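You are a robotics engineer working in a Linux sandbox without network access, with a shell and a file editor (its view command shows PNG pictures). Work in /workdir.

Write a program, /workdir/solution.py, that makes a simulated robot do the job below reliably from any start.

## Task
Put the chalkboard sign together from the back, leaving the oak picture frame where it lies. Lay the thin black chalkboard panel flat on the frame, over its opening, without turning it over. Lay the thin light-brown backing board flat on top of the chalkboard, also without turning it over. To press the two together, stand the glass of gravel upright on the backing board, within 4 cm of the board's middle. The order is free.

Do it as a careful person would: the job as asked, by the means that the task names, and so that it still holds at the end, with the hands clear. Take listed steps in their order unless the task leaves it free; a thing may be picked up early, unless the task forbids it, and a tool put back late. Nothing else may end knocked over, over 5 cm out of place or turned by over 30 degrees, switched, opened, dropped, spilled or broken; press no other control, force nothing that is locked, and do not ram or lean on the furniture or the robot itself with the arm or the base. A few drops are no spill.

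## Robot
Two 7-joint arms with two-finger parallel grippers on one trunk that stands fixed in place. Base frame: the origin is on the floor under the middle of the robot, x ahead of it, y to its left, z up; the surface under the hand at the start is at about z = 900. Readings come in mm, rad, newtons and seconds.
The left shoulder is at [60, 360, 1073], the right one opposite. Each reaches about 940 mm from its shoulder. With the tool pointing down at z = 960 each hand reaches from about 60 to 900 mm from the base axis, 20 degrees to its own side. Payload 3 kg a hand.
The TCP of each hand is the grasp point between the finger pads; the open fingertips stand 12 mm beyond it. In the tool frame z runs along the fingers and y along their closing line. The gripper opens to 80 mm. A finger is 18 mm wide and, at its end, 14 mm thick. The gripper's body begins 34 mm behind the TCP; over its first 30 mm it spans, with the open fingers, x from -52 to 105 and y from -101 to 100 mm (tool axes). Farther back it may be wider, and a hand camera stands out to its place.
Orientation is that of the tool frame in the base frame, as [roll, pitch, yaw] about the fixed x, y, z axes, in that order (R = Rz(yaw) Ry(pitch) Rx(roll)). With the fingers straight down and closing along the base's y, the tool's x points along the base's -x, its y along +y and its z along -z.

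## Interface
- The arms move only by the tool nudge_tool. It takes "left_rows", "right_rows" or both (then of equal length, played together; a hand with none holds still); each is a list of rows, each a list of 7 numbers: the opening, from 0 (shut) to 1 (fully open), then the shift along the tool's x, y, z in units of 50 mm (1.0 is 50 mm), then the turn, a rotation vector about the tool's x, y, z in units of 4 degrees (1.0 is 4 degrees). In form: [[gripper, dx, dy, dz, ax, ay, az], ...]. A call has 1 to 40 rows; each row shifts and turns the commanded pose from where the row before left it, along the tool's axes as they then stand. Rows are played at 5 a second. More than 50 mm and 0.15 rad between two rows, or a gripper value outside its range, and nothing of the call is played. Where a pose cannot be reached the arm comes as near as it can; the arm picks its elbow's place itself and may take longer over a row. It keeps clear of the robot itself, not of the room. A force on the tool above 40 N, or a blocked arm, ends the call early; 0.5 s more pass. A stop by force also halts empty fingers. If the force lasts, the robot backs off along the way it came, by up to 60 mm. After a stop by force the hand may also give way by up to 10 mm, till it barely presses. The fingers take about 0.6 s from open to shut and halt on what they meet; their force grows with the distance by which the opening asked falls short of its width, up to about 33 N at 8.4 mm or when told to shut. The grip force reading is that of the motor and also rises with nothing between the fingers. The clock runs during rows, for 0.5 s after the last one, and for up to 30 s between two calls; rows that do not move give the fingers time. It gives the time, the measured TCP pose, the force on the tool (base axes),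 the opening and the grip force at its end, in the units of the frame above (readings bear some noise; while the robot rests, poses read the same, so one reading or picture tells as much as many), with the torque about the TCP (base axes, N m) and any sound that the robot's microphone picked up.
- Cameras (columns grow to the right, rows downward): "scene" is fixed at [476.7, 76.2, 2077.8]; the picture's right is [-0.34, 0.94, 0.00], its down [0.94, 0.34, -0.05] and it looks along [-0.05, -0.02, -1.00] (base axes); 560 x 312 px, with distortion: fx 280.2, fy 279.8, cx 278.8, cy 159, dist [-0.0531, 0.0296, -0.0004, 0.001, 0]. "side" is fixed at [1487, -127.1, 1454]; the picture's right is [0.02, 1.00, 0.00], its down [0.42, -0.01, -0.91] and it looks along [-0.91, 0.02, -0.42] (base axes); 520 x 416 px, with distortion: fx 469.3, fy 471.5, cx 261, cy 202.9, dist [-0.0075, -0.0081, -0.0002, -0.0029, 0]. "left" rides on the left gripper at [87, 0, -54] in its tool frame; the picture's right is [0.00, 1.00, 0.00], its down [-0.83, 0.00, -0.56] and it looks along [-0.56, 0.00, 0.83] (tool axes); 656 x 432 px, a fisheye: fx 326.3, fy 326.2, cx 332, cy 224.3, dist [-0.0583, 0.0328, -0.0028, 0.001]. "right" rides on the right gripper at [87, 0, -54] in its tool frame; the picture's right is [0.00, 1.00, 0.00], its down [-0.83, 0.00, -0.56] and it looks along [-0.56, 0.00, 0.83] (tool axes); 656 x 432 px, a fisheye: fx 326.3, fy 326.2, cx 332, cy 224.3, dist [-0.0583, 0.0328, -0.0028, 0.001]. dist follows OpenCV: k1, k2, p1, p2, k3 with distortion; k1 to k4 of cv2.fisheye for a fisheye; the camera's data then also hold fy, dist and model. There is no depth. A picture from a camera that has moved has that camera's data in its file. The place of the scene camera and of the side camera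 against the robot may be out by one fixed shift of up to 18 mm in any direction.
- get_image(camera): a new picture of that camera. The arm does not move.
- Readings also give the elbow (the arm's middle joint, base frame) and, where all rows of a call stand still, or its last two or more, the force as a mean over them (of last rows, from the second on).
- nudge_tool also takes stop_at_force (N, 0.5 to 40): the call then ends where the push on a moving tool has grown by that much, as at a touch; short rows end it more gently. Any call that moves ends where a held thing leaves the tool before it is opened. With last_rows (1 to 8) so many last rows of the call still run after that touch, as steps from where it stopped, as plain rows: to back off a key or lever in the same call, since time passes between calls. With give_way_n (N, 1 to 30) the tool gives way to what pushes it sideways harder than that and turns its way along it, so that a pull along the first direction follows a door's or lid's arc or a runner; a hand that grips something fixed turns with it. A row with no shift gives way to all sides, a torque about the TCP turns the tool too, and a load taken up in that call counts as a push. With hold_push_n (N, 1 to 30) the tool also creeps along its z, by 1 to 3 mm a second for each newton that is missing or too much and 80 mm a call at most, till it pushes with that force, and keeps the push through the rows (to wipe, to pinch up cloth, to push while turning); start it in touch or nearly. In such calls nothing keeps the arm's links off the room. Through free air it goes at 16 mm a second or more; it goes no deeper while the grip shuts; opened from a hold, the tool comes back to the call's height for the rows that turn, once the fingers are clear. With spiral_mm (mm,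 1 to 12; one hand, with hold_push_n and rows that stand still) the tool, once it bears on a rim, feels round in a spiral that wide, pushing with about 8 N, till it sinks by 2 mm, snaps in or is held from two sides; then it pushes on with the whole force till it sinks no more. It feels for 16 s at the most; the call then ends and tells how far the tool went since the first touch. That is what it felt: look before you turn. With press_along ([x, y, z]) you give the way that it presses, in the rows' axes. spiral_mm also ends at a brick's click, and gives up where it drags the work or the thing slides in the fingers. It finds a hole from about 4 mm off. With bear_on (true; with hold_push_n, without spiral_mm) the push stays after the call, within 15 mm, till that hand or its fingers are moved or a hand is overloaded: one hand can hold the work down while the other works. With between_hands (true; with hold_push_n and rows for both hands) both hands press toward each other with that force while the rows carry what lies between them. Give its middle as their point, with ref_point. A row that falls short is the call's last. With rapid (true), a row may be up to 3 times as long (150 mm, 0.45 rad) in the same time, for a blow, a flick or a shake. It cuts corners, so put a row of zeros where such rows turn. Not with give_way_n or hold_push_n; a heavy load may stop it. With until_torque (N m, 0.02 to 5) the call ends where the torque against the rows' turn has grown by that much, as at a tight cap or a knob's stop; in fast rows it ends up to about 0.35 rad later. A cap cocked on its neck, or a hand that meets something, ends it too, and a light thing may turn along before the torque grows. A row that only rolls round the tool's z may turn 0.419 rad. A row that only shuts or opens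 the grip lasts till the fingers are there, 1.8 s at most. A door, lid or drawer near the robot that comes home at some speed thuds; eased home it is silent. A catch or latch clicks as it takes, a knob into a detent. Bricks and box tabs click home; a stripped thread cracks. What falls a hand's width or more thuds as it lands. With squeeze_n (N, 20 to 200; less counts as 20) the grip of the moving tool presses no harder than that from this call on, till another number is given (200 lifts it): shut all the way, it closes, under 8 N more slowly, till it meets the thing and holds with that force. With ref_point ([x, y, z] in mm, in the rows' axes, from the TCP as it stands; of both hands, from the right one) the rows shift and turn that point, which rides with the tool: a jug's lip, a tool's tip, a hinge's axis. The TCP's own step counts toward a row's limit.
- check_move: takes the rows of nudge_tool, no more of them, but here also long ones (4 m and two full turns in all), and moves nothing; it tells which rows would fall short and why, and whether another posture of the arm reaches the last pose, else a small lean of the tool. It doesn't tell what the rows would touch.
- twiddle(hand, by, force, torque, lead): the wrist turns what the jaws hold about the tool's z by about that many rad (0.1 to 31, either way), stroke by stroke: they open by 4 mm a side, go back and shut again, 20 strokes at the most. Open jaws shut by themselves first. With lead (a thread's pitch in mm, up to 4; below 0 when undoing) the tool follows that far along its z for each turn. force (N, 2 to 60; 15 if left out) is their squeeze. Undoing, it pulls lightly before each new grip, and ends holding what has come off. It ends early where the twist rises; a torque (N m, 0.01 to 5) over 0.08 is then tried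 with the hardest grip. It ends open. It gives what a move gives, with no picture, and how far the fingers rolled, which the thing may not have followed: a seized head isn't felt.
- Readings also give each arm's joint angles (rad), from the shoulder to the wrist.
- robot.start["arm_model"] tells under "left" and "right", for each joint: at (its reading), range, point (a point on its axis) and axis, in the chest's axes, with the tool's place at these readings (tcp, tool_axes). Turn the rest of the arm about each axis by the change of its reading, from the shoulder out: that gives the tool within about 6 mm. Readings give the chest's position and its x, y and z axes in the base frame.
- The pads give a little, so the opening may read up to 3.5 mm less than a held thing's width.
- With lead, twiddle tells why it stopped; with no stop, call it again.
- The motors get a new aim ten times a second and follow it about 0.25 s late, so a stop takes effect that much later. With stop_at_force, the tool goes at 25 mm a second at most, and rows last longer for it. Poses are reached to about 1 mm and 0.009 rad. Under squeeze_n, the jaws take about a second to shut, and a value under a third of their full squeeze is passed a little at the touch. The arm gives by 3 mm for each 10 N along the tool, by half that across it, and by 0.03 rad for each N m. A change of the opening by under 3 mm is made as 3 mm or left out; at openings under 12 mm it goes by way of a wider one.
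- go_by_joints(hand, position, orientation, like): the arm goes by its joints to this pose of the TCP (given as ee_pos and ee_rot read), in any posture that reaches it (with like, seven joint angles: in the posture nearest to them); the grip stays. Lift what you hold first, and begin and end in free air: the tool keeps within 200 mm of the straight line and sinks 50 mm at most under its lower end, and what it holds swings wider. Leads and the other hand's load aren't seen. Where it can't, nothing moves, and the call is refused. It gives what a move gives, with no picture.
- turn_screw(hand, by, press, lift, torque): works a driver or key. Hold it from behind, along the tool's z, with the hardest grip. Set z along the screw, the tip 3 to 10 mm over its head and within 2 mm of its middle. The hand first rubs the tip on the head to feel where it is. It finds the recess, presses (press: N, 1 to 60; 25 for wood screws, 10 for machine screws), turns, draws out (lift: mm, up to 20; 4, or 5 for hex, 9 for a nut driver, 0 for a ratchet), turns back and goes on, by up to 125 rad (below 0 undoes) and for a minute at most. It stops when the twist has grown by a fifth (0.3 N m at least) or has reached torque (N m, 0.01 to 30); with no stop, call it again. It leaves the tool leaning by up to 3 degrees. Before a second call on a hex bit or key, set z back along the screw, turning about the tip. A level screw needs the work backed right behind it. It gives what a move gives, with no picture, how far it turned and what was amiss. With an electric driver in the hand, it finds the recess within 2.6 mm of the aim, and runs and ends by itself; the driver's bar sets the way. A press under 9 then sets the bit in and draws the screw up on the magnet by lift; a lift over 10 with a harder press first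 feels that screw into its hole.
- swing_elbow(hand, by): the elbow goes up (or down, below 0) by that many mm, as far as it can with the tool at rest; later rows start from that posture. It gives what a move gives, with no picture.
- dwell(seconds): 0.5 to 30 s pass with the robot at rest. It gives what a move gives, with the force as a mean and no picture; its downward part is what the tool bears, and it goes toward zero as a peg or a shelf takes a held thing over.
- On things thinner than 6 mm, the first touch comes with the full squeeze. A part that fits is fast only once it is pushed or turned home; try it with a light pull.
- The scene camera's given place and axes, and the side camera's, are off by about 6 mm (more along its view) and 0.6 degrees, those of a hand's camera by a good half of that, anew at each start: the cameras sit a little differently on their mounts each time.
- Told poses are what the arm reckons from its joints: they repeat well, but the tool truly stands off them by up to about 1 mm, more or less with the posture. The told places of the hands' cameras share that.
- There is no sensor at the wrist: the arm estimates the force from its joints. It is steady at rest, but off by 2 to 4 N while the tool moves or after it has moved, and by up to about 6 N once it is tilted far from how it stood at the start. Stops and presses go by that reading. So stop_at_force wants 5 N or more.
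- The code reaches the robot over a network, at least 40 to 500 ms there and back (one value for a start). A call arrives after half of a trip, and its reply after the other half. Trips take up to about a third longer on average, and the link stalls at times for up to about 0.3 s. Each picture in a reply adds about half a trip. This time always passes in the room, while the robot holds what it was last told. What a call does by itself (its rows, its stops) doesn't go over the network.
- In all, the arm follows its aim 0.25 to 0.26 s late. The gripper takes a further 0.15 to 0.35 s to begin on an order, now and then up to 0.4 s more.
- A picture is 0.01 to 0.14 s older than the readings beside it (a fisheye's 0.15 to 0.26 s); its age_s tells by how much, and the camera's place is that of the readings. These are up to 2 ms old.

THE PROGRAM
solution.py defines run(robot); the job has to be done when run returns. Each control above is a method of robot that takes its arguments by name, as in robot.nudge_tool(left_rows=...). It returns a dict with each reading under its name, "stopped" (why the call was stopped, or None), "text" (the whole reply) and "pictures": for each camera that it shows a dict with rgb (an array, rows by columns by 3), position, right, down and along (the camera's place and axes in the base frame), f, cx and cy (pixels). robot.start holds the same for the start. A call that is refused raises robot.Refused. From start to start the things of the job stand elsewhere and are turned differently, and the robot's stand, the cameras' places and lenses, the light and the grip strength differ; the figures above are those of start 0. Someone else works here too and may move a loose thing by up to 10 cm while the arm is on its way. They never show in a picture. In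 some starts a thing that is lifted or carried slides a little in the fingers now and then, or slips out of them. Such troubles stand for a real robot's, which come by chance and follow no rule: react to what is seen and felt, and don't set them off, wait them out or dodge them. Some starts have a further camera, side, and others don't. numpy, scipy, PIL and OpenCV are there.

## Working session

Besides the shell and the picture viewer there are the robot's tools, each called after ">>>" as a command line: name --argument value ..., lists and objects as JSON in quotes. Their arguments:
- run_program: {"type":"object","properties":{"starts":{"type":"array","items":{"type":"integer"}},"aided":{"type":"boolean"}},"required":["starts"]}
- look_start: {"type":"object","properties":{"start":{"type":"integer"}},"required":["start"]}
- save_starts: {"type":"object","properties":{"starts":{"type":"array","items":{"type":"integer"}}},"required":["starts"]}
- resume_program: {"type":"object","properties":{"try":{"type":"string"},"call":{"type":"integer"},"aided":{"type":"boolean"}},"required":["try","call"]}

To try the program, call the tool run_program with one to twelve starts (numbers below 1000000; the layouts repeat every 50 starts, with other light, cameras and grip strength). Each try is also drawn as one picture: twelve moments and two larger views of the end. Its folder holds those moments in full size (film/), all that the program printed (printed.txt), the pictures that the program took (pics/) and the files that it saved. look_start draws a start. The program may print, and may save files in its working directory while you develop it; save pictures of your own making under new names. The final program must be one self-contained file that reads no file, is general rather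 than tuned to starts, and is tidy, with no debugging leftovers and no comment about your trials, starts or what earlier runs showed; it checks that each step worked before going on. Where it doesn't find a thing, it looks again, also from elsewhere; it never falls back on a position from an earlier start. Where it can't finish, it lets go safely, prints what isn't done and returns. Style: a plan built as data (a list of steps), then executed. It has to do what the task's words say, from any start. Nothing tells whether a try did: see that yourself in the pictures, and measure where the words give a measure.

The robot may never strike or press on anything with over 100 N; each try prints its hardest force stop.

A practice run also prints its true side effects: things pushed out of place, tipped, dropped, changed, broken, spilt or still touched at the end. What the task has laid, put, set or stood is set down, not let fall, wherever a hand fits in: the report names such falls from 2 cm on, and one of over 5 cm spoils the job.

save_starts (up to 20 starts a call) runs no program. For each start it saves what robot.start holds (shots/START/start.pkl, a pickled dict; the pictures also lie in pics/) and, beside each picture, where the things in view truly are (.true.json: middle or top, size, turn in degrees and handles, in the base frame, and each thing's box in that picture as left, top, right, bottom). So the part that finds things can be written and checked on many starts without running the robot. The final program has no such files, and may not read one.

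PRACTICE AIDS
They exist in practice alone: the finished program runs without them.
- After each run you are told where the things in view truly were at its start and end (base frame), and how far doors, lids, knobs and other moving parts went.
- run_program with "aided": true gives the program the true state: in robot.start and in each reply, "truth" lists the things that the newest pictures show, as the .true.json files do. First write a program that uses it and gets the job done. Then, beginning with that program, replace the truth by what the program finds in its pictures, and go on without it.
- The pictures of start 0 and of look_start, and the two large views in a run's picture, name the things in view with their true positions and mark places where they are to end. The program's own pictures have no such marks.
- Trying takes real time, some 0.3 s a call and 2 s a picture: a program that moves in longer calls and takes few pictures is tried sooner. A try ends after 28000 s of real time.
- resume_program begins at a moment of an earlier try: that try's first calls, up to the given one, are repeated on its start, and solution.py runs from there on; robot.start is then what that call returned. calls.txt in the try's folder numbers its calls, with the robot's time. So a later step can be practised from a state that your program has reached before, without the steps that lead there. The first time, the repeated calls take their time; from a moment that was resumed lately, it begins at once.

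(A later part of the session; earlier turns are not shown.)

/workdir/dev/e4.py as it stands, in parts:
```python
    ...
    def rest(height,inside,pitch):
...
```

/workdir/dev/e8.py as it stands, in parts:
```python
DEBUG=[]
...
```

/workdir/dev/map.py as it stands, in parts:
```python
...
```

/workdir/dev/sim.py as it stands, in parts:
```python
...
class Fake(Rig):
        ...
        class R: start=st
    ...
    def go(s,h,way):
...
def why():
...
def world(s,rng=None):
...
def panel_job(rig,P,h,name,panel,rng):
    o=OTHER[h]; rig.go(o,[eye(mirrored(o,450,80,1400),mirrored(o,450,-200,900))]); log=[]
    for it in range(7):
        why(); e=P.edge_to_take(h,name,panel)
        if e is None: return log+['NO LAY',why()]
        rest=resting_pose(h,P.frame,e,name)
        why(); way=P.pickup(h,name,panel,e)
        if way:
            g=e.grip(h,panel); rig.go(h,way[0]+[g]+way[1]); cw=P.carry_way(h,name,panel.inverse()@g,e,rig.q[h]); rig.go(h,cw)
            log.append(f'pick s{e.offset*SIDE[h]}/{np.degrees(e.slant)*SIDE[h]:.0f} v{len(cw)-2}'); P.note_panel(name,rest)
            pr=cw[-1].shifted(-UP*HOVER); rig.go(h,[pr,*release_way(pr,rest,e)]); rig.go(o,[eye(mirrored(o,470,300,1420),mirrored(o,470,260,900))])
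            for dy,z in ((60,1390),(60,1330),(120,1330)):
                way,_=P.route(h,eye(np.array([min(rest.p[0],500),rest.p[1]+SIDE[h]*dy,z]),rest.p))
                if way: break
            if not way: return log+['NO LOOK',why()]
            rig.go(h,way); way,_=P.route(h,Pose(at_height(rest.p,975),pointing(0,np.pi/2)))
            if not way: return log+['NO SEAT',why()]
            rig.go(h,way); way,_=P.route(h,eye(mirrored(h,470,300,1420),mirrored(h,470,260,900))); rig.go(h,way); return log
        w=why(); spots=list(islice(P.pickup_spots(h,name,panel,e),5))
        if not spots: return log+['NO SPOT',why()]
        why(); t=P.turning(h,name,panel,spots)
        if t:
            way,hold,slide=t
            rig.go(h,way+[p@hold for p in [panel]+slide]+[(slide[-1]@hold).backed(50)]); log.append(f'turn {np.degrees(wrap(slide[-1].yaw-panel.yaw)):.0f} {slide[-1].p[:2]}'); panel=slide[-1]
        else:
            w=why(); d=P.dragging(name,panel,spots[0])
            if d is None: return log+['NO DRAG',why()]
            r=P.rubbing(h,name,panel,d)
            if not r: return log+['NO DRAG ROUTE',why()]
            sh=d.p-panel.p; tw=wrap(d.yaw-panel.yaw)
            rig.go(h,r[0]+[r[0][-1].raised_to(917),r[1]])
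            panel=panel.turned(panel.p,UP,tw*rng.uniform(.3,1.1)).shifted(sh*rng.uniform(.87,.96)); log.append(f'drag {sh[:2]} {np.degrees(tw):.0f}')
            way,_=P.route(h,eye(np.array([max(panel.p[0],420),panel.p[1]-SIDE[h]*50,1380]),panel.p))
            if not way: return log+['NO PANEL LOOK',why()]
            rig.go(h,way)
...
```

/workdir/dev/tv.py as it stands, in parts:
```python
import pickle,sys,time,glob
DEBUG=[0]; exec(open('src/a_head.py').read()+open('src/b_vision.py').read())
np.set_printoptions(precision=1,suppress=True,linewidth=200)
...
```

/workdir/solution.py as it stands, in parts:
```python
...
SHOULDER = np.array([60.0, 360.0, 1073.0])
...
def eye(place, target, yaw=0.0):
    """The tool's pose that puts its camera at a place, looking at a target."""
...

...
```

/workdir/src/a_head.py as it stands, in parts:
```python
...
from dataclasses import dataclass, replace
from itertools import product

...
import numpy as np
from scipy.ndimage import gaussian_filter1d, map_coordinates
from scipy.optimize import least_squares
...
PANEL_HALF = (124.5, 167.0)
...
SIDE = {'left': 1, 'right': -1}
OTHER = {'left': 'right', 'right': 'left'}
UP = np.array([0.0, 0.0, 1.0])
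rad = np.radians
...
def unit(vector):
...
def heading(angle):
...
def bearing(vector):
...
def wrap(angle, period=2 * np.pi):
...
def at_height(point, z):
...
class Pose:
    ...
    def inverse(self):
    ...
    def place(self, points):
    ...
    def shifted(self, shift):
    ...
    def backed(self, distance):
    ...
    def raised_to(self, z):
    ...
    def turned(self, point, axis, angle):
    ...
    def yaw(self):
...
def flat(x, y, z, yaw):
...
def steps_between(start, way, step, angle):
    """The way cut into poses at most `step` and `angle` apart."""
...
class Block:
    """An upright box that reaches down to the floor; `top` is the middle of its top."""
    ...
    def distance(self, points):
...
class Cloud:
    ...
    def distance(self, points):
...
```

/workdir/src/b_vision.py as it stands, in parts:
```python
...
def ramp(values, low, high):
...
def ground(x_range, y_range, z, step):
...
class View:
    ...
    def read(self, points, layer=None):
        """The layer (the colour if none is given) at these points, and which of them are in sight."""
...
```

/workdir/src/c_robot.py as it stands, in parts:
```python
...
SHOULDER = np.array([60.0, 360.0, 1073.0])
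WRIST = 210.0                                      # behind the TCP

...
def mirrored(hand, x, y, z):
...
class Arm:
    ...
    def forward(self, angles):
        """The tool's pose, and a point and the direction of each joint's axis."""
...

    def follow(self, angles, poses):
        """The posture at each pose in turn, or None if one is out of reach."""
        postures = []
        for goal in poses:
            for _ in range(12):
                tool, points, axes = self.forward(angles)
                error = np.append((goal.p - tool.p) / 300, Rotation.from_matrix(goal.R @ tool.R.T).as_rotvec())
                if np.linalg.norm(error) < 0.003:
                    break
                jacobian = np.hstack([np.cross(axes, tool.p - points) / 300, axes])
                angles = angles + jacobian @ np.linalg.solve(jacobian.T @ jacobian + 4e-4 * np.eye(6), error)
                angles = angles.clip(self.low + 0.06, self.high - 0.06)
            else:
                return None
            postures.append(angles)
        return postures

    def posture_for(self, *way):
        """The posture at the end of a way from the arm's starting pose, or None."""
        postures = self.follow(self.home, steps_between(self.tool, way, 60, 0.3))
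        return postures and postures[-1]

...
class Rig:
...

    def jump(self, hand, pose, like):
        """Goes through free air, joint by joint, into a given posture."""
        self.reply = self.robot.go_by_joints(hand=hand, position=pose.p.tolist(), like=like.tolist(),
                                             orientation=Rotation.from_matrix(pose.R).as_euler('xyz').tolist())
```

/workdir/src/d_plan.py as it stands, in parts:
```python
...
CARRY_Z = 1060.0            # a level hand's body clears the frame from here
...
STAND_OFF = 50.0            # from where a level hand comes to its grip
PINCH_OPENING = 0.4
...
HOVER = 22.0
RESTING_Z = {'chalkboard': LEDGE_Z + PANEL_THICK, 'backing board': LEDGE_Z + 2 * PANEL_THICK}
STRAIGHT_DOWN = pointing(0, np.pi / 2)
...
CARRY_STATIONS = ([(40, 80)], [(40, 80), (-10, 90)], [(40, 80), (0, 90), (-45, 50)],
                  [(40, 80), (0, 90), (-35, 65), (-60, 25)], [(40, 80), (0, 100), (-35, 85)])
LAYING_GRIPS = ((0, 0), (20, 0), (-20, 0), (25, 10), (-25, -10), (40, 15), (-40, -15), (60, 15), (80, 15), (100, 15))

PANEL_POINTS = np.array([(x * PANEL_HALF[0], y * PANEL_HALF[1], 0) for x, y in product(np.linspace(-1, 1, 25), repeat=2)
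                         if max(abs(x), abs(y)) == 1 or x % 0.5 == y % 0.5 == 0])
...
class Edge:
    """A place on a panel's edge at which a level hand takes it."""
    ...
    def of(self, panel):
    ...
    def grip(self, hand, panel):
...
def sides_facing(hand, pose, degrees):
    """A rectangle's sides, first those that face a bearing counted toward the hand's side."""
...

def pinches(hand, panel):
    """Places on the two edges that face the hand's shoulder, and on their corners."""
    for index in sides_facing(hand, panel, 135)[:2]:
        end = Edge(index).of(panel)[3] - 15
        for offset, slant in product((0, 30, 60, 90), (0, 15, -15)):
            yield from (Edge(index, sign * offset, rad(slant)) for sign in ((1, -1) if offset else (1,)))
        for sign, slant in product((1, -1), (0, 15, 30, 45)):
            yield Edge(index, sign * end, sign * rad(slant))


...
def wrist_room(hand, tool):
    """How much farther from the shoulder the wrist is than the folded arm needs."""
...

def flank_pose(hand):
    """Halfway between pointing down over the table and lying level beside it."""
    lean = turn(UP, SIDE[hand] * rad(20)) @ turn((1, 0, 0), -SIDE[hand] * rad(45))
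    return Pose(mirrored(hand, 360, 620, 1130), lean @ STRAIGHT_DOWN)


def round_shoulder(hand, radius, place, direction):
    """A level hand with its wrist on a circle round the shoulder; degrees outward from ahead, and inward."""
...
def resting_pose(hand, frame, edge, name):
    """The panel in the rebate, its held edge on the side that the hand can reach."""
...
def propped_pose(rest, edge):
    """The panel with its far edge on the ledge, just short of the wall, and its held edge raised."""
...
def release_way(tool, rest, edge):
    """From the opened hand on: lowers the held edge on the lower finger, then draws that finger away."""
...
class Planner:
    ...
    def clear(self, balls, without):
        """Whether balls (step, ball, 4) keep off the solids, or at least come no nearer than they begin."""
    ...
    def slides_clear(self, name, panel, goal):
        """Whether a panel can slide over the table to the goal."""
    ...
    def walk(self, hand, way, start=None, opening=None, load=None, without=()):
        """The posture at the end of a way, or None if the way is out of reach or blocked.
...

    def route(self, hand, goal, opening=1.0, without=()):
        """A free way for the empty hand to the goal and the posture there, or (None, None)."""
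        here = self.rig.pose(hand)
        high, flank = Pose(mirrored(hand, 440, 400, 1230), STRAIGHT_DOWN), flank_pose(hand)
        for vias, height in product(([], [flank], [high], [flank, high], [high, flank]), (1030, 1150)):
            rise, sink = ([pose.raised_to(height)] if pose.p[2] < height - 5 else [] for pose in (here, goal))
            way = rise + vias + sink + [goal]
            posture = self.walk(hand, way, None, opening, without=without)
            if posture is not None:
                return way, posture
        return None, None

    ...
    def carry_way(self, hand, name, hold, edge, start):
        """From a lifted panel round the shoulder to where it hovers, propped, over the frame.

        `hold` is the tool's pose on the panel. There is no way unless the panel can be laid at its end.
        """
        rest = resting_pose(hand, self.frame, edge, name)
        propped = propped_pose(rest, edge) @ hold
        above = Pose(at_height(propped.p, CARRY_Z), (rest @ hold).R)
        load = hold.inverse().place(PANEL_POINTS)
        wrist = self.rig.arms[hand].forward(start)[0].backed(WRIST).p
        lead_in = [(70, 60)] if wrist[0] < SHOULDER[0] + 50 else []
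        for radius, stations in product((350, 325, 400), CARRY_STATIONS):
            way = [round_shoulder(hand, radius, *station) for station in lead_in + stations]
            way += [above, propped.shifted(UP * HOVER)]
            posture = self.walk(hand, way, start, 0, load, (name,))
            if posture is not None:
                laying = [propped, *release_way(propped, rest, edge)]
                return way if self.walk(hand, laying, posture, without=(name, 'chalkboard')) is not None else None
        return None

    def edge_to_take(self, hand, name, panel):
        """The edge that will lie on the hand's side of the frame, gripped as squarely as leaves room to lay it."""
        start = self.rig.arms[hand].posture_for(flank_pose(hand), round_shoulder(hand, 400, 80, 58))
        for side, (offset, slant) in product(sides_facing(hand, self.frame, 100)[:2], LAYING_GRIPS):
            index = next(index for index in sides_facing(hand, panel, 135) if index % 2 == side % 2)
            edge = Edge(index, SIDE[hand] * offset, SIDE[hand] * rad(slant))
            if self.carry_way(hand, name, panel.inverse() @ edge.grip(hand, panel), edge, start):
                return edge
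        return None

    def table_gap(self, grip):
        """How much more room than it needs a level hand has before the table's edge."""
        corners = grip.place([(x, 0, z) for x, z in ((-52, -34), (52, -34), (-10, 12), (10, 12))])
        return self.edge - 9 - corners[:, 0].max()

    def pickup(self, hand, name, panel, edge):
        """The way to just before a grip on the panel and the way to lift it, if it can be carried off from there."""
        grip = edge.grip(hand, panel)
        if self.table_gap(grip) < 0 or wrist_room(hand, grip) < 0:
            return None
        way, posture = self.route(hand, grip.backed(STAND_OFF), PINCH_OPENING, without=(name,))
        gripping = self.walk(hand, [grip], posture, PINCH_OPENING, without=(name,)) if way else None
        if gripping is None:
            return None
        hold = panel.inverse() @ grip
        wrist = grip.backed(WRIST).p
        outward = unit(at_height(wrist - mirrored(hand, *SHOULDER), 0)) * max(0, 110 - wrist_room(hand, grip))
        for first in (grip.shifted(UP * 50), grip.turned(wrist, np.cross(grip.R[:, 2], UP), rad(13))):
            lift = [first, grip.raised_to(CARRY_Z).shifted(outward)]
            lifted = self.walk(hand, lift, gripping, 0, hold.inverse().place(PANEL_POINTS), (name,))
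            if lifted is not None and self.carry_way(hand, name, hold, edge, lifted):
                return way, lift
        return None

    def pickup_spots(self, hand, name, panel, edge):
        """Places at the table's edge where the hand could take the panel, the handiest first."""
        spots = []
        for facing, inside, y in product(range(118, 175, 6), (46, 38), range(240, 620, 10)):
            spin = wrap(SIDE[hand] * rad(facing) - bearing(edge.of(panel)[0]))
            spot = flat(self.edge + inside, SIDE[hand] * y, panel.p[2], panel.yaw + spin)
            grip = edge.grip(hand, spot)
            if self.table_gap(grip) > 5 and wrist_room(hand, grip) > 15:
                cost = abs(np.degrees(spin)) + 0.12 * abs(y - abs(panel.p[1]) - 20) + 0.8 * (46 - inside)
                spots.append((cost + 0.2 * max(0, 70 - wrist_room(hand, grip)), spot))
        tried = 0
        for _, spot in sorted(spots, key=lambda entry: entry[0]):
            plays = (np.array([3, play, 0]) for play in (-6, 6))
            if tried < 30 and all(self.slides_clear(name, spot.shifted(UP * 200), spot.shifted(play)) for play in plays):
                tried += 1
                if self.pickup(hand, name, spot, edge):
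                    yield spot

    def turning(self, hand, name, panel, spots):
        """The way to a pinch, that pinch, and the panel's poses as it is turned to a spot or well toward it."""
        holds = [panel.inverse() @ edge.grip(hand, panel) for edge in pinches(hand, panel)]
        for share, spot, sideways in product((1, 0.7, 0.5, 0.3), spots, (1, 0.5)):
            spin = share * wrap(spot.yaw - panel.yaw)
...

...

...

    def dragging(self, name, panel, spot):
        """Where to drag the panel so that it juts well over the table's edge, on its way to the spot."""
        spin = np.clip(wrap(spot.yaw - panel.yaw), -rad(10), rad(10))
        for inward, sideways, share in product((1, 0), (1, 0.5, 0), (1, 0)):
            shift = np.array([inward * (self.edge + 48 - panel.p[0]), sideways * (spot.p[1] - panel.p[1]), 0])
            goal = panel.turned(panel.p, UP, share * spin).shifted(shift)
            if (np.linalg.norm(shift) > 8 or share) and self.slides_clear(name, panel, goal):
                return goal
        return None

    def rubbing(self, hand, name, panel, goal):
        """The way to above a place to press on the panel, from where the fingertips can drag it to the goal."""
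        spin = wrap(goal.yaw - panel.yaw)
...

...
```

```bash
cd /workdir; python3 - <<'E'
s=open('src/c_robot.py').read()
s=s.replace('''    def follow(self, angles, poses):''','''    @staticmethod
    def jacobian(tool, points, axes):
        return np.hstack([np.cross(axes, tool.p - points) / 300, axes])

    def follow(self, angles, poses):''')
s=s.replace("jacobian = np.hstack([np.cross(axes, tool.p - points) / 300, axes])\n                angles","jacobian = self.jacobian(tool, points, axes)\n                angles")
s=s.replace('''    def posture_for(self, *way):''','''    def elbow_height(self, angles):
        return self.forward(angles)[1][3, 2]

    def with_elbow_raised(self, angles, height):
        """The posture after the elbow has swung up toward a height, the tool at rest."""
        tool = self.forward(angles)[0]
        while self.elbow_height(angles) < height - 5:
            free = np.linalg.svd(self.jacobian(*self.forward(angles)))[0][:, -1] * 0.05
            swung = self.follow(max(angles + free, angles - free, key=self.elbow_height), [tool])
            if not swung or self.elbow_height(swung[0]) < self.elbow_height(angles) + 0.7:
                break
            angles = swung[0]
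        return angles

    def posture_for(self, *way):''')
open('src/c_robot.py','w').write(s)
E
cat > dev/dbg.py <<'E'
import sys; sys.path.insert(0,'dev'); from sim import *
np.set_printoptions(precision=2)
rig,P,panels=world(3); h='left'; arm=rig.arms[h]
q0=arm.posture_for(flank_pose(h), round_shoulder(h, 350, 80, 58)); print(q0,arm.elbow_height(q0))
for H in (0,1290,1330,1360):
  q=arm.with_elbow_raised(q0,H); print('H',H,q,arm.elbow_height(q).round())
  q=arm.follow(q,steps_between(arm.forward(q)[0],[round_shoulder(h,350,40,80),round_shoulder(h,350,0,90)],30,.14))[-1]
  for half in (167,124.5):
    for fx in (380,440,520,640):
      row=''
      for fy in (-70,0,80):
        for nb in range(45,140,15):
          n=heading(rad(nb)); 
          if half==167: rest=flat(fx,fy,939,rad(nb-90)); e=Edge(1)
          else: rest=flat(fx,fy,939,rad(nb)); e=Edge(0)
          hold=rest.inverse()@e.grip(h,rest); pr=propped_pose(rest,e)@hold; ab=Pose(at_height(pr.p,1060),(rest@hold).R)
          ok='.'
          for st in ([],[(-35,65)],[(-45,50)]):
            r=arm.follow(q,steps_between(arm.forward(q)[0],[round_shoulder(h,350,*x) for x in st]+[ab,pr,*release_way(pr,rest,e)],30,.14))
            if r:
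              sv=min(np.linalg.svd(arm.jacobian(*arm.forward(a)))[1][-1] for a in r); ok=str(min(9,int(sv*40))); break
          row+=ok
        row+='  '
      print('  ',half,fx,row)
E
python3 dev/dbg.py > /tmp/o.txt; head -1 /tmp/o.txt; grep '^H' /tmp/o.txt; tail -n +2 /tmp/o.txt | grep -v '^H' | pr -4 -t -w 180
```

```text
[-0.31 -0.45 -1.17  2.71  0.64  1.81 -0.88] 1371.1072986263953
H 0 [-0.31 -0.45 -1.17  2.71  0.64  1.81 -0.88] 1371.0
H 1290 [-0.31 -0.45 -1.17  2.71  0.64  1.81 -0.88] 1371.0
H 1330 [-0.31 -0.45 -1.17  2.71  0.64  1.81 -0.88] 1371.0
H 1360 [-0.31 -0.45 -1.17  2.71  0.64  1.81 -0.88] 1371.0
   167 380 9999...  9999...  9999...	     	167 380 9999...	 9999...  9999...	     167 380 9999...  9999...  9999...	       	  167 380 9999...  9999...  9999...
   167 440 999983.  99999..  99999..	     	167 440 999983.	 99999..  99999..	     167 440 999983.  99999..  99999..	       	  167 440 999983.  99999..  99999..
   167 520 999995.  999997.  999999.	     	167 520 999995.	 999997.  999999.	     167 520 999995.  999997.  999999.	       	  167 520 999995.  999997.  999999.
   167 640 .99998.  .999995  .999996	     	167 640 .99998.	 .999995  .999996	     167 640 .99998.  .999995  .999996	       	  167 640 .99998.  .999995  .999996
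   124.5 380 99996..  9999...  9999...	     	124.5 380 99996..  9999...  9999...	     124.5 380 99996..	9999...	 9999...       	  124.5 380 99996..  9999...  9999...
   124.5 440 999983.  999994.  99999..	     	124.5 440 999983.  999994.  99999..	     124.5 440 999983.	999994.	 99999..       	  124.5 440 999983.  999994.  99999..
   124.5 520 999995.  999996.  9999983	     	124.5 520 999995.  999996.  9999983	     124.5 520 999995.	999996.	 9999983       	  124.5 520 999995.  999996.  9999983
   124.5 640 .99999.  .999995  .999996	     	124.5 640 .99999.  .999995  .999996	     124.5 640 .99999.	.999995	 .999996       	  124.5 640 .99999.  .999995  .999996
```

```bash
cd /workdir; python3 - <<'E'
s=open('src/c_robot.py').read()
s=s.replace('''    def with_elbow_raised(self, angles, height):
        """The posture after the elbow has swung up toward a height, the tool at rest."""''','''    def with_elbow_raised(self, angles):
        """The posture after the elbow has swung up, the tool at rest."""''').replace("< height - 5:","< ELBOW_Z - 5:")
s=s.replace("WRIST = 210.0 ","ELBOW_Z = 1365.0                                   # with the elbow this high the wrist is at its freest\nWRIST = 210.0 ")
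a=s.index("    def jump(")
s=s[:a]+'''    def raise_elbow(self, hand):
        missing = ELBOW_Z - self.reply[hand + '_elbow'][2]
        if missing > 10:
            self.reply = self.robot.swing_elbow(hand=hand, by=missing)
'''
open('src/c_robot.py','w').write(s)
s=open('src/d_plan.py').read()
s=s.replace("if lifted is not None and self.carry_way(hand, name, hold, edge, lifted):","if lifted is not None and self.carry_way(hand, name, hold, edge, arm.with_elbow_raised(lifted)):")
s=s.replace("        hold = panel.inverse() @ grip\n        wrist =","        arm, hold = self.rig.arms[hand], panel.inverse() @ grip\n        wrist =")
s=s.replace('''        for radius, stations in product((350, 325, 400), CARRY_STATIONS):
            way = [round_shoulder(hand, radius, *station) for station in lead_in + stations]
''','''        for (radius, z), stations in product(((350, CARRY_Z), (325, CARRY_Z), (400, CARRY_Z), (350, 1150)), CARRY_STATIONS):
            way = [round_shoulder(hand, radius, *station).raised_to(z) for station in lead_in + stations]
''')
s=s.replace("[(40, 80), (0, 100), (-35, 85)])","[(45, 95), (0, 100), (-35, 85)])")
open('src/d_plan.py','w').write(s)
s=open('dev/sim.py').read()
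s=s.replace("rig.go(h,way[0]+[g]+way[1]);","rig.go(h,way[0]+[g]+way[1]); rig.q[h]=rig.arms[h].with_elbow_raised(rig.q[h]);")
open('dev/sim.py','w').write(s)
E
(python3 dev/map.py 23 left > /tmp/s1.txt 2>&1 &  python3 dev/map.py 26 right  > /tmp/s2.txt 2>&1; wait); paste /tmp/s1.txt /tmp/s2.txt | grep -v '^180\|^132'
```

```text
grip 0 0	grip 0 0
140 otttttcccccccc  ooo####ccccccc  ooooo.##cccccc  ooooo....ccccc  	140 occccccccccccc  oooccccccccccc  oooooccccccccc  ooooo.cccccccc  
148 w.#####ccccccc  ooooo###cccccc  ooooooo##ccccc  ooooooo##ccccc  	148 cccccccccccccc  ooooo#cccccccc  oooooooccccccc  ooooooo.cccccc  
156 wwwww..ccccccc  wwwww.##cccccc  wwooooo.cccccc  oooooooooccccc  	156 ccwwwccccccccc  wwwww.cccccccc  wwoooooccccccc  oooooooooccccc  
164 wwwwwwwccccccc  wwwwwwwccccccc  wwwwwwwwcccccc  wwwwwwwwcccccc  	164 wwwwcccccccccc  wwwwcccccccccc  wwwwwccccccccc  wwwwwccccccccc  
172 wwwwwwwccccccc  wwwwwwwccccccc  wwwwwwwccccccc  wwwwwwwccccccc  	172 wwcccccccccccc  wwwccccccccccc  wwwwcccccccccc  wwwwwccccccccc  
grip -25 -10	grip -25 -10
140 otttttcccccccc  ooottttccccccc  oooootttcccccc  ooooo....ccccc  	140 occccccccccccc  oooccccccccccc  oooooccccccccc  ooooo.cccccccc  
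148 tttttttccccccc  oooootttcccccc  ooooooo..ccccc  ooooooo..ccccc  	148 cccccccccccccc  oooootcccccccc  oooooooccccccc  ooooooo.cccccc  
156 tttttttccccccc  .#######cccccc  ..ooooo#cccccc  oooooooooccccc  	156 cctttccccccccc  ######cccccccc  ..oooooccccccc  oooooooooccccc  
164 wwww.##ccccccc  wwww.##ccccccc  www.####cccccc  www....#cccccc  	164 wwwwcccccccccc  wwwwcccccccccc  www.#ccccccccc  www..ccccccccc  
172 wwwwwwwccccccc  wwwwwwwccccccc  wwwwwwwccccccc  wwwwwwwccccccc  	172 wwcccccccccccc  wwwccccccccccc  wwwwcccccccccc  wwwwwccccccccc  
grip -40 -15	grip -40 -15
140 otttttcccccccc  ooottttccccccc  oooootttcccccc  ooooottttccccc  	140 occccccccccccc  oooccccccccccc  oooooccccccccc  oooootcccccccc  
148 tttttttccccccc  oooootttcccccc  ooooooo..ccccc  ooooooo..ccccc  	148 cccccccccccccc  oooootcccccccc  oooooooccccccc  ooooooo.cccccc  
156 tttttttccccccc  ########cccccc  ..ooooo#cccccc  oooooooooccccc  	156 cctttccccccccc  ######cccccccc  ..oooooccccccc  oooooooooccccc  
164 w.#####ccccccc  w.#####ccccccc  w..#####cccccc  .....###cccccc  	164 w###cccccccccc  w###cccccccccc  w..##ccccccccc  .....ccccccccc  
172 wwwww.#ccccccc  wwww..#ccccccc  wwww.##ccccccc  wwww.##ccccccc  	172 wwcccccccccccc  wwwccccccccccc  wwwwcccccccccc  wwww#ccccccccc  
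```

```bash
cd /workdir; python3 - <<'E'
s=open('src/d_plan.py').read()
a=s.index('    def edge_to_take'); b=s.index('    def table_gap')
s=s[:a]+'''    def edges_to_take(self, hand, name, panel):
        """Grips on the edge that will lie on the hand's side of the frame, such as leave room to lay it."""
        start = self.rig.arms[hand].posture_for(flank_pose(hand), round_shoulder(hand, 400, 80, 58))
        for side in sides_facing(hand, self.frame, 85)[:2]:
            index = next(index for index in sides_facing(hand, panel, 135) if index % 2 == side % 2)
            edges = (Edge(index, SIDE[hand] * offset, SIDE[hand] * rad(slant)) for offset, slant in LAYING_GRIPS)
            edges = list(islice((edge for edge in edges if self.carry_way(
                hand, name, panel.inverse() @ edge.grip(hand, panel), edge, start)), 3))
            if edges:
                return edges
        return []

'''+s[b:]
s=s.replace("LAYING_GRIPS = ((0, 0), (20, 0), (-20, 0), (25, 10), (-25, -10), (40, 15), (-40, -15), (60, 15), (80, 15), (100, 15))",
"LAYING_GRIPS = ((0, 0), (-25, -10), (-40, -15), (25, 10), (40, 15), (60, 15), (80, 15), (100, 15))    # offset, slant")
a=s.index('    def pickup_spots'); b=s.index('    def turning')
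s=s[:a]+'''    def pickup_spots(self, hand, name, panel, edges):
        """A few places at the table's edge where the hand could take the panel, the handiest first."""
        spots = []
        for edge, facing, inside, y in product(edges, range(108, 181, 4), (58, 46, 38), range(240, 620, 10)):
            spin = wrap(SIDE[hand] * rad(facing) - bearing(edge.of(panel)[0]))
            spot = flat(self.edge + inside, SIDE[hand] * y, panel.p[2], panel.yaw + spin)
            grip = edge.grip(hand, spot)
            if self.table_gap(grip) > 4 and wrist_room(hand, grip) > 20:
                cost = abs(np.degrees(spin)) + 0.12 * abs(y - abs(panel.p[1]) - 20) + 0.5 * abs(46 - inside)
                spots.append((cost + 0.2 * max(0, 70 - wrist_room(hand, grip)) + 0.3 * abs(edge.offset), spot, edge))
        roomy = ((spot, edge) for _, spot, edge in sorted(spots, key=lambda entry: entry[0])
                 if self.clear(np.insert([spot.shifted(UP * rise).place(PANEL_POINTS) for rise in (300, 0)], 3, 7, -1),
                               ('table', name)))
        return list(islice((spot for spot, edge in islice(roomy, 40) if self.pickup(hand, name, spot, edge)), 6))

'''+s[b:]
a=s.index('    def dragging'); b=s.index('    def rubbing')
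s=s[:a]+'''    def dragging(self, name, panel, spot):
        """Where to drag the panel so that it juts well over the table's edge, on its way to the spot."""
        spin = np.clip(wrap(spot.yaw - panel.yaw), -rad(10), rad(10))
        depths = (self.edge + 48, self.edge + 62, (self.edge + 62 + panel.p[0]) / 2, panel.p[0])
        for x, sideways, share in product(depths, (1, 0.8, 0.5, 0), (1, 0)):
            shift = np.array([x - panel.p[0], sideways * (spot.p[1] - panel.p[1]), 0])
            goal = panel.turned(panel.p, UP, share * spin).shifted(shift)
            if np.linalg.norm(shift) + 200 * abs(share * spin) > 8 and self.slides_clear(name, panel, goal):
                return goal
        return None

'''+s[b:]
open('src/d_plan.py','w').write(s)
s=open('src/a_head.py').read().replace("from itertools import product","from itertools import islice, product"); open('src/a_head.py','w').write(s)
s=open('dev/sim.py').read()
s=s.replace('''        why(); e=P.edge_to_take(h,name,panel)
        if e is None: return log+['NO LAY',why()]
        rest=resting_pose(h,P.frame,e,name)
        why(); way=P.pickup(h,name,panel,e)
''','''        why(); es=P.edges_to_take(h,name,panel)
        if not es: return log+['NO LAY',why()]
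        for e in es:
            why(); way=P.pickup(h,name,panel,e)
            if way: break
        rest=resting_pose(h,P.frame,e,name)
''').replace("list(islice(P.pickup_spots(h,name,panel,e),5))","P.pickup_spots(h,name,panel,es)")
open('dev/sim.py','w').write(s)
E
(python3 dev/sim.py 0 6 8 15 16 17 20 > /tmp/s1.txt 2>&1 &  python3 dev/sim.py 21 23 26 29 1 4  > /tmp/s2.txt 2>&1; wait); cat /tmp/s1.txt /tmp/s2.txt | sed 's/|| [a-z]* pitch.*flip//'
```

```text
0 turn -10 [406. 560.] pick s0/0 v2 || drag [-62. -30.] -10 turn -26 [ 406. -450.] pick s0/0 v1  0 2 4 0
6 drag [-83. 126.] 0 pick s-25/-10 v2 || drag [-62. -30.] -10 turn -28 [ 306. -450.] pick s0/0 v2  0 2 6 0
8 turn -7 [356. 560.] pick s-25/-10 v2 || drag [-62. -30.] -10 turn -28 [ 356. -450.] pick s0/0 v1  0 2 4 0
15 drag [-50.  44.] -10 turn -17 [356. 590.] pick s25/10 v2 || drag [ -62. -120.] 0 drag [-8.  0.] 8 turn 15 [ 356. -462.] turn 11 [ 356. -480.] pick s0/0 v2  0 2 13 0
16 drag [-97.  94.] -10 turn -25 [406. 540.] pick s25/10 v2 || drag [ -62. -120.] 0 turn 7 [ 398. -519.] NO DRAG {'clutter': 30}  0 2 10 0
17 drag [-78.  17.] 10 turn 10 [398. 460.] pick s25/10 v1 || drag [-62. -20.] -10 turn -15 [ 398. -490.] pick s25/10 v1  0 2 6 0
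20 drag [-101.  170.] -10 turn -27 [356. 540.] pick s40/15 v3 || drag [ -62. -120.] 0 turn 7 [ 348. -520.] NO DRAG {'clutter': 29}  0 2 12 0
21 drag [-45.  94.] -10 pick s0/0 v2 || drag [ -62. -110.] 0 turn 14 [ 298. -460.] drag [10.  0.] 0 drag [14.  0.] 10 drag [-12.   0.] 0 drag [13.  0.] 0 drag [-13.   0.] 0 LOOP {'right': 42}  0 2 17 0
23 drag [-81.   0.] -10 turn -9 [298. 493.] turn -10 [306. 492.] turn -10 [306. 490.] pick s25/10 v3 || drag [-47. -94.] 0 turn 2 [ 298. -600.] pick s0/0 v2  0 2 18 0
26 drag [-92. 144.] -10 turn -6 [306. 590.] pick s25/10 v3 || drag [ -62. -110.] 0 turn 14 [ 298. -460.] drag [10.  0.] 0 drag [15.  0.] 10 drag [-12.   0.] 0 drag [13.  0.] 0 drag [-13.   0.] 0 LOOP {'right': 42}  0 2 21 0
29 drag [-62.  20.] 10 pick s100/15 v2 || drag [-62. -20.] -10 turn -27 [ 356. -440.] pick s0/0 v1  0 2 6 0
1 drag [-83.  23.] 10 turn 22 [348. 440.] pick s25/10 v1 || drag [-62. -40.] -10 turn -30 [ 356. -460.] pick s0/0 v1  0 2 5 0
4 drag [-62.  20.] 10 turn 11 [298. 450.] turn 12 [306. 470.] pick s0/0 v2 || drag [-62. -20.] -10 turn -23 [ 306. -440.] pick s0/0 v2  0 2 13 0
```

```bash
cd /workdir; python3 - <<'E'
s=open('src/d_plan.py').read()
# --- helpers
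a=s.index('def pinches'); b=s.index('def flank_pose')
s=s[:a]+'''def pinches():
    """Places all round a panel at which it may be pinched."""
    for index, sign in product(range(4), (1, -1)):
        corner = PANEL_HALF[1 - index % 2] - 15
        for offset, slant in [*product((10, 35, 60, 90), (0, 15, -15)), *product([corner], (0, 15, 30, 45))]:
            yield Edge(index, sign * offset, sign * rad(slant))


def ball_gap(some, others):
    return (cdist(some[:, :3], others[:, :3]) - some[:, 3:] - others[:, 3]).min()


def grip_room(hand, table_edge, x, y, azimuth):
    """Room to spare for a level hand at the table's height: from the table, the shoulder and the arm's limits."""
    cos, sin = np.cos(azimuth), np.sin(azimuth)
    table = table_edge - 9 - x - np.maximum(52 * np.abs(sin) - 34 * cos, 10 * np.abs(sin) + 12 * cos)
    shoulder = np.hypot(x - WRIST * cos - SHOULDER[0], SIDE[hand] * (y - WRIST * sin) - SHOULDER[1]) - 252
    swing = 58 - np.degrees(np.abs(wrap(azimuth + SIDE[hand] * rad(48))))
    return np.minimum(np.minimum(table, shoulder / 5), swing)


class SlideMap:
    """How far a panel at the table's edge, at each place and turn, has yet to slide till it can be picked up."""
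    STEP_COST = np.linalg.norm(np.mgrid[-1:2, -1:2, -1:2], axis=0)
    BARRED = 1e5

    def __init__(self, planner, hand, name, panel, edges):
        self.hand, self.table_edge, self.z = hand, planner.edge, panel.p[2]
        self.x, self.y, self.yaw = np.meshgrid(planner.edge + np.arange(38, 87, 6), SIDE[hand] * np.arange(200, 640, 8),
                                               panel.yaw + rad(np.arange(-72, 73, 3)), indexing='ij')
        table = ground((0, 900), (-900, 900), self.z, 3)
        gaps = np.min([solid.distance(table) + 12 * (key == 'clutter') for key, solid in planner.solids.items()
                       if key not in ('table', name)], 0)
        self.gap = np.min([gaps[np.rint(x / 3).astype(int), np.rint(y / 3).astype(int) + 300]
                           for x, y in map(self.placed, PANEL_POINTS)], 0)
        self.pinches = [(edge, self.room(edge)) for edge in pinches()]
        pinch_room = np.max([room for _, room in self.pinches], 0)
        self.toll = 6 * ramp(self.gap, 22, 0) ** 2 + ramp(pinch_room, 10, 0) + self.BARRED * (np.minimum(self.gap, pinch_room) < 0)
        self.ends = np.array([3 * self.toll + abs(edge.offset) / 10 + 12 * ramp(room, 9, 2) + self.BARRED * (room < 2)
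                              for edge, room in zip(edges, map(self.room, edges))])
        self.spread()

    def placed(self, point):
        cos, sin = np.cos(self.yaw), np.sin(self.yaw)
        return self.x + cos * point[0] - sin * point[1], self.y + sin * point[0] + cos * point[1]

    def room(self, edge):
        hold = edge.grip(self.hand, flat(0, 0, 0, 0))
        return grip_room(self.hand, self.table_edge, *self.placed(hold.p), self.yaw + bearing(hold.R[:, 2]))

    def pose(self, cell):
        return flat(self.x[cell], self.y[cell], self.z, self.yaw[cell])

    def nearest(self, panel):
        far = np.hypot(self.x - panel.p[0], self.y - panel.p[1]) + 200 * np.abs(wrap(self.yaw - panel.yaw))
        return np.unravel_index(far.argmin(), far.shape)

    def spread(self):
        self.to_go, before = self.ends.min(0), None
        while not np.array_equal(self.to_go, before):
            before = self.to_go
            self.to_go = np.minimum(before, grey_erosion(before, structure=-self.STEP_COST, mode='nearest') + self.toll)

    def path(self, cell):
        """The cells from this one to the best end."""
        cells, padded = [cell], np.pad(self.to_go, 1, constant_values=np.inf)
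        while self.to_go[cell] < self.ends[(..., *cell)].min():
            around = padded[tuple(slice(k, k + 3) for k in cell)] + np.where(self.STEP_COST, self.STEP_COST, np.inf)
            cell = tuple(np.add(cell, np.unravel_index(around.argmin(), around.shape)) - 1)
            cells.append(cell)
        return cells

    def strike_out(self, which, cell):
        self.ends[(which, *(slice(max(k - 1, 0), k + 2) for k in cell))] = self.BARRED
        self.spread()


'''+s[b:]
a=s.index('    def edges_to_take'); b=s.index('    def rubbing')
s=s[:a]+'''    def edges_to_take(self, hand, name, panel):
        """Grips on the edge that will lie on the hand's side of the frame, such as leave room to lay it."""
        start = self.rig.arms[hand].posture_for(flank_pose(hand), round_shoulder(hand, 400, 80, 58))
        for side, choices in product(sides_facing(hand, self.frame, 85)[:2], LAYING_GRIPS):
            index = next(index for index in sides_facing(hand, panel, 135) if index % 2 == side % 2)
            edges = [Edge(index, SIDE[hand] * offset, SIDE[hand] * rad(slant)) for offset, slant in choices]
            edges = [edge for edge in edges
                     if self.carry_way(hand, name, panel.inverse() @ edge.grip(hand, panel), edge, start)]
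            if edges:
                return edges
        return []

    def approach(self, hand, name, grip):
        """The way to just before a level grip at the table's edge and the posture in the grip, or (None, None)."""
        if grip_room(hand, self.edge, *grip.p[:2], bearing(grip.R[:, 2])) < -1:
            return None, None
        way, posture = self.route(hand, grip.backed(STAND_OFF), PINCH_OPENING)
        posture = self.walk(hand, [grip], posture, PINCH_OPENING, without=(name,)) if way else None
        return (None, None) if posture is None else (way, posture)

    def pickup(self, hand, name, panel, edge):
        """The way to just before a grip on the panel and the way to lift it, if it can be carried off from there."""
        arm, grip = self.rig.arms[hand], edge.grip(hand, panel)
        way, gripping = self.approach(hand, name, grip)
        if not way:
            return None
        hold, wrist = panel.inverse() @ grip, grip.backed(WRIST).p
        outward = at_height(wrist - mirrored(hand, *SHOULDER), 0)
        for first in (grip.shifted(UP * 50), grip.turned(wrist, np.cross(grip.R[:, 2], UP), rad(13))):
            lift = [first, grip.raised_to(CARRY_Z).shifted(unit(outward) * max(0, 350 - np.linalg.norm(outward)))]
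            lifted = self.walk(hand, lift, gripping, 0, hold.inverse().place(PANEL_POINTS), (name,))
            if lifted is not None and self.carry_way(hand, name, hold, edge, arm.with_elbow_raised(lifted)):
                return way, lift
        return None

    def sound_path(self, hand, name, edges, slides, cell):
        """A path over the map to a place from which the arm can really take the panel, or None."""
        for _ in range(15):
            if slides.to_go[cell] >= slides.BARRED:
                break
            path = slides.path(cell)
            which = slides.ends[(..., *path[-1])].argmin()
            self.solids[name], kept = Block(slides.pose(path[-1]), PANEL_HALF, 4), self.solids[name]
            sound = len(path) > 1 and self.pickup(hand, name, slides.pose(path[-1]), edges[which])
            self.solids[name] = kept
            if sound:
                return path
            slides.strike_out(which, path[-1])
        return None

    def turning(self, hand, name, panel, edges, slides):
        """The way to a pinch on the panel and the panel's poses as that pinch takes it along its path, or None."""
        cell = slides.nearest(panel)
        near = np.linalg.norm(slides.pose(cell).p - panel.p) < 8
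        path = self.sound_path(hand, name, edges, slides, cell) if near else None
        if not path:
            return None
        choices = []
        for edge, room in slides.pinches:
            least = np.minimum.accumulate([room[cell] for cell in path])
            count = (least >= 0).sum()
            if count > 1:
                choices.append((count + min(least[count - 1], 10) / 20, count, edge))
        for _, count, edge in sorted(choices, key=lambda choice: -choice[0])[:12]:
            slide = [slides.pose(cell) for cell in path[1:count]]
            grips = [edge.grip(hand, pose) for pose in (panel, *slide)]
            way, posture = self.approach(hand, name, grips[0])
            if way and self.walk(hand, [*grips, grips[-1].backed(STAND_OFF)], posture, 0.4, without=(name,)) is not None:
                return way, edge, slide
        return None

    def dragging(self, name, panel, slides):
        """Where to drag the panel to: a roomy place from which pinches can take it on even if the drag falls short."""
        spin = np.degrees(np.abs(wrap(slides.yaw - panel.yaw)))
        shift = np.hypot(slides.x - panel.p[0], slides.y - panel.p[1])
        worst = maximum_filter(np.minimum(slides.to_go, 100), (3, 3, 5), mode='nearest')
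        cost = worst + 0.4 * spin + shift / 16 + 25 * ramp(slides.gap, 30, 0) + 0.3 * np.abs(slides.x - self.edge - 50)
        cost[(spin > 10) | (shift + 3 * spin < 12) | (slides.to_go >= slides.BARRED)] = np.inf
        for index in np.argsort(cost, None)[:min(np.isfinite(cost).sum(), 400)]:
            goal = slides.pose(np.unravel_index(index, cost.shape))
            if self.slides_clear(name, panel, goal):
                return goal
        return None

'''+s[b:]
import re
s=re.sub(r"LAYING_GRIPS = .*\n","LAYING_GRIPS = ([(0, 0), (-25, -10), (-40, -15)], [(25, 10)], [(40, 15)], [(60, 15)], [(80, 15)], [(100, 15)])\n",s)
s=s.replace("def route(self, hand, goal, opening=1.0, without=()):","def route(self, hand, goal, opening=1.0):").replace("posture = self.walk(hand, way, None, opening, without=without)\n","posture = self.walk(hand, way, None, opening)\n")
open('src/d_plan.py','w').write(s)
s=open('src/a_head.py').read().replace("from itertools import islice, product","from itertools import product").replace("import gaussian_filter1d, map_coordinates","import gaussian_filter1d, grey_erosion, map_coordinates, maximum_filter"); open('src/a_head.py','w').write(s)
s=open('dev/sim.py').read()
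a=s.index("        w=why(); spots="); b=s.index("            if d is None")
s=s[:a]+'''        w=why(); M=SlideMap(P,h,name,panel,es); t=P.turning(h,name,panel,es,M)
        if t:
            way,pe,slide=t
            rig.go(h,way+[pe.grip(h,p) for p in [panel]+slide]+[pe.grip(h,slide[-1]).backed(50)]); log.append(f'turn {np.degrees(wrap(slide[-1].yaw-panel.yaw)):.0f} {slide[-1].p[:2]}'); panel=slide[-1]
        else:
            w=why(); d=P.dragging(name,panel,M)
'''+s[b:]
open('dev/sim.py','w').write(s)
E
(python3 dev/sim.py 0 6 8 15 16 17 20 > /tmp/s1.txt 2>&1 &  python3 dev/sim.py 21 23 26 29 1 4  > /tmp/s2.txt 2>&1; wait); cat /tmp/s1.txt /tmp/s2.txt | sed 's/|| [a-z]* pitch.*flip//'
```

```text
0 drag [-73. 171.] 0 turn -12 [416. 536.] pick s-25/-10 v2 || drag [-60. -48.] 0 turn -33 [ 398. -440.] pick s0/0 v1  0 2 3 0
6 drag [-81. 110.] 0 pick s-25/-10 v2 || drag [-60. -48.] 0 turn -33 [ 298. -440.] turn 0 [ 298. -456.] pick s0/0 v2  0 2 4 0
8 drag [-74. 107.] 0 turn -18 [366. 504.] pick s-25/-10 v2 || drag [-60. -48.] 0 turn -33 [ 348. -448.] pick s0/0 v1  0 2 3 0
15 drag [-48.  25.] -6 turn -21 [360. 584.] pick s25/10 v2 || drag [-60. -82.] 0 turn 15 [ 354. -440.] turn 12 [ 354. -464.] pick s0/0 v2  0 2 8 0
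16 drag [-95.  74.] 0 turn -12 [416. 488.] turn -18 [416. 528.] turn -3 [416. 536.] pick s25/10 v1 || drag [-60. -88.] 0 turn 9 [ 416. -480.] turn 12 [ 416. -512.] pick s0/0 v1  0 2 11 0
17 drag [-76.   1.] 0 turn 30 [398. 424.] pick s0/0 v1 || drag [-60. -46.] 0 turn -33 [ 398. -488.] pick s0/0 v1  0 2 4 0
20 drag [-99. 142.] 0 turn -21 [366. 512.] turn -9 [366. 536.] pick s40/15 v3 || drag [-60. -80.] 0 turn 9 [ 366. -472.] turn 12 [ 366. -496.] turn 6 [ 366. -512.] pick s0/0 v2  0 2 12 0
21 drag [-43.  66.] 0 turn -15 [316. 568.] pick s0/0 v2 || drag [-60. -82.] 0 turn 12 [ 310. -448.] turn 6 [ 316. -448.] turn 3 [ 322. -456.] turn 6 [ 328. -472.] turn 18 [ 304. -472.] pick s25/10 v2  0 2 12 0
23 drag [-79.  52.] 0 turn -12 [316. 472.] turn -15 [322. 488.] turn -15 [304. 496.] pick s25/10 v3 || drag [-45. -62.] 0 turn 18 [ 316. -544.] pick s0/0 v2  0 2 10 0
26 drag [-90. 114.] 0 turn -18 [322. 576.] pick s25/10 v3 || drag [-60. -82.] 0 turn 12 [ 310. -448.] turn 6 [ 316. -448.] turn 3 [ 322. -456.] turn 6 [ 328. -472.] turn 18 [ 304. -472.] pick s25/10 v2  0 2 13 0
29 drag [-60.  -2.] 0 turn 12 [348. 408.] pick s60/15 v2 || drag [-60. -32.] 0 turn -33 [ 348. -432.] pick s0/0 v1  0 2 7 0
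1 drag [-81.  35.] 6 turn 33 [348. 432.] pick s0/0 v1 || drag [-60. -48.] 0 turn -33 [ 348. -456.] pick s0/0 v1  0 2 3 0
4 drag [-60.  38.] 0 turn 33 [298. 448.] pick s0/0 v2 || drag [-60. -40.] 0 turn -33 [ 298. -432.] turn 0 [ 298. -448.] pick s0/0 v2  0 2 4 0
```

```bash
cd /workdir; cat > dev/dbg.py <<'E'
import sys; sys.path.insert(0,'dev'); from sim import *
np.set_printoptions(precision=2)
for s,h in ((23,'left'),(21,'right'),(26,'right'),(16,'left')):
  name={'left':'chalkboard','right':'backing board'}[h]
  rig,P,panels=world(s); panel=panels[name]; o=OTHER[h]; rig.go(o,[eye(mirrored(o,450,80,1400),mirrored(o,450,-200,900))])
  start=rig.arms[h].posture_for(flank_pose(h), round_shoulder(h, 400, 80, 58))
  side=sides_facing(h,P.frame,85)[0]; index=next(i for i in sides_facing(h,panel,135) if i%2==side%2)
  print(s,h,start,[(e.offset,round(np.degrees(e.slant))) for e in P.edges_to_take(h,name,panel)])
  for off,sl in ((0,0),(-25,-10),(-40,-15)):
    e=Edge(index,SIDE[h]*off,SIDE[h]*rad(sl)); why(); print('  ',bool(P.carry_way(h,name,panel.inverse()@e.grip(h,panel),e,start)),DEBUG[1:][-4:],why())
E
python3 dev/dbg.py
```

```text
23 left [ 0.06 -0.97 -1.53  2.6   0.37  1.57 -0.49] [(25, 10)]
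   False ['load', 'reach', 'reach', 'load'] {'gun': 4, 'load': 10, 'reach': 10, 'left': 2}
   False ['reach', 'reach', 'left column -11', 'load'] {'gun': 6, 'load': 11, 'reach': 9, 'left': 4}
   False ['reach', 'reach', 'left column -22', 'load'] {'left': 9, 'load': 11, 'reach': 9, 'gun': 2}
21 right [-0.01 -0.37 -1.45  2.55  0.66  1.85 -0.9 ] [(-25, -10)]
   False ['load', 'reach', 'reach', 'load'] {'load': 12, 'reach': 8, 'right': 2}
   False ['reach', 'reach', 'right column -11', 'load'] {'load': 12, 'reach': 8, 'right': 5}
   False ['reach', 'reach', 'right column -22', 'load'] {'right': 10, 'load': 12, 'reach': 8}
26 right [-0.03 -0.29 -1.42  2.54  0.69  1.9  -0.95] [(-25, -10)]
   False ['load', 'reach', 'reach', 'load'] {'load': 12, 'reach': 8, 'right': 2}
   False ['reach', 'reach', 'right column -11', 'load'] {'load': 12, 'reach': 8, 'right': 5}
   False ['reach', 'reach', 'right column -22', 'load'] {'right': 10, 'load': 12, 'reach': 8}
16 left [-0.02 -0.32 -1.44  2.55  0.68  1.88 -0.93] [(25, 10)]
   False ['load', 'reach', 'reach', 'load'] {'load': 12, 'reach': 8, 'left': 2}
   False ['reach', 'reach', 'left column -11', 'load'] {'load': 12, 'reach': 8, 'left': 5}
   False ['reach', 'reach', 'left column -22', 'load'] {'left': 10, 'load': 12, 'reach': 8}
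```

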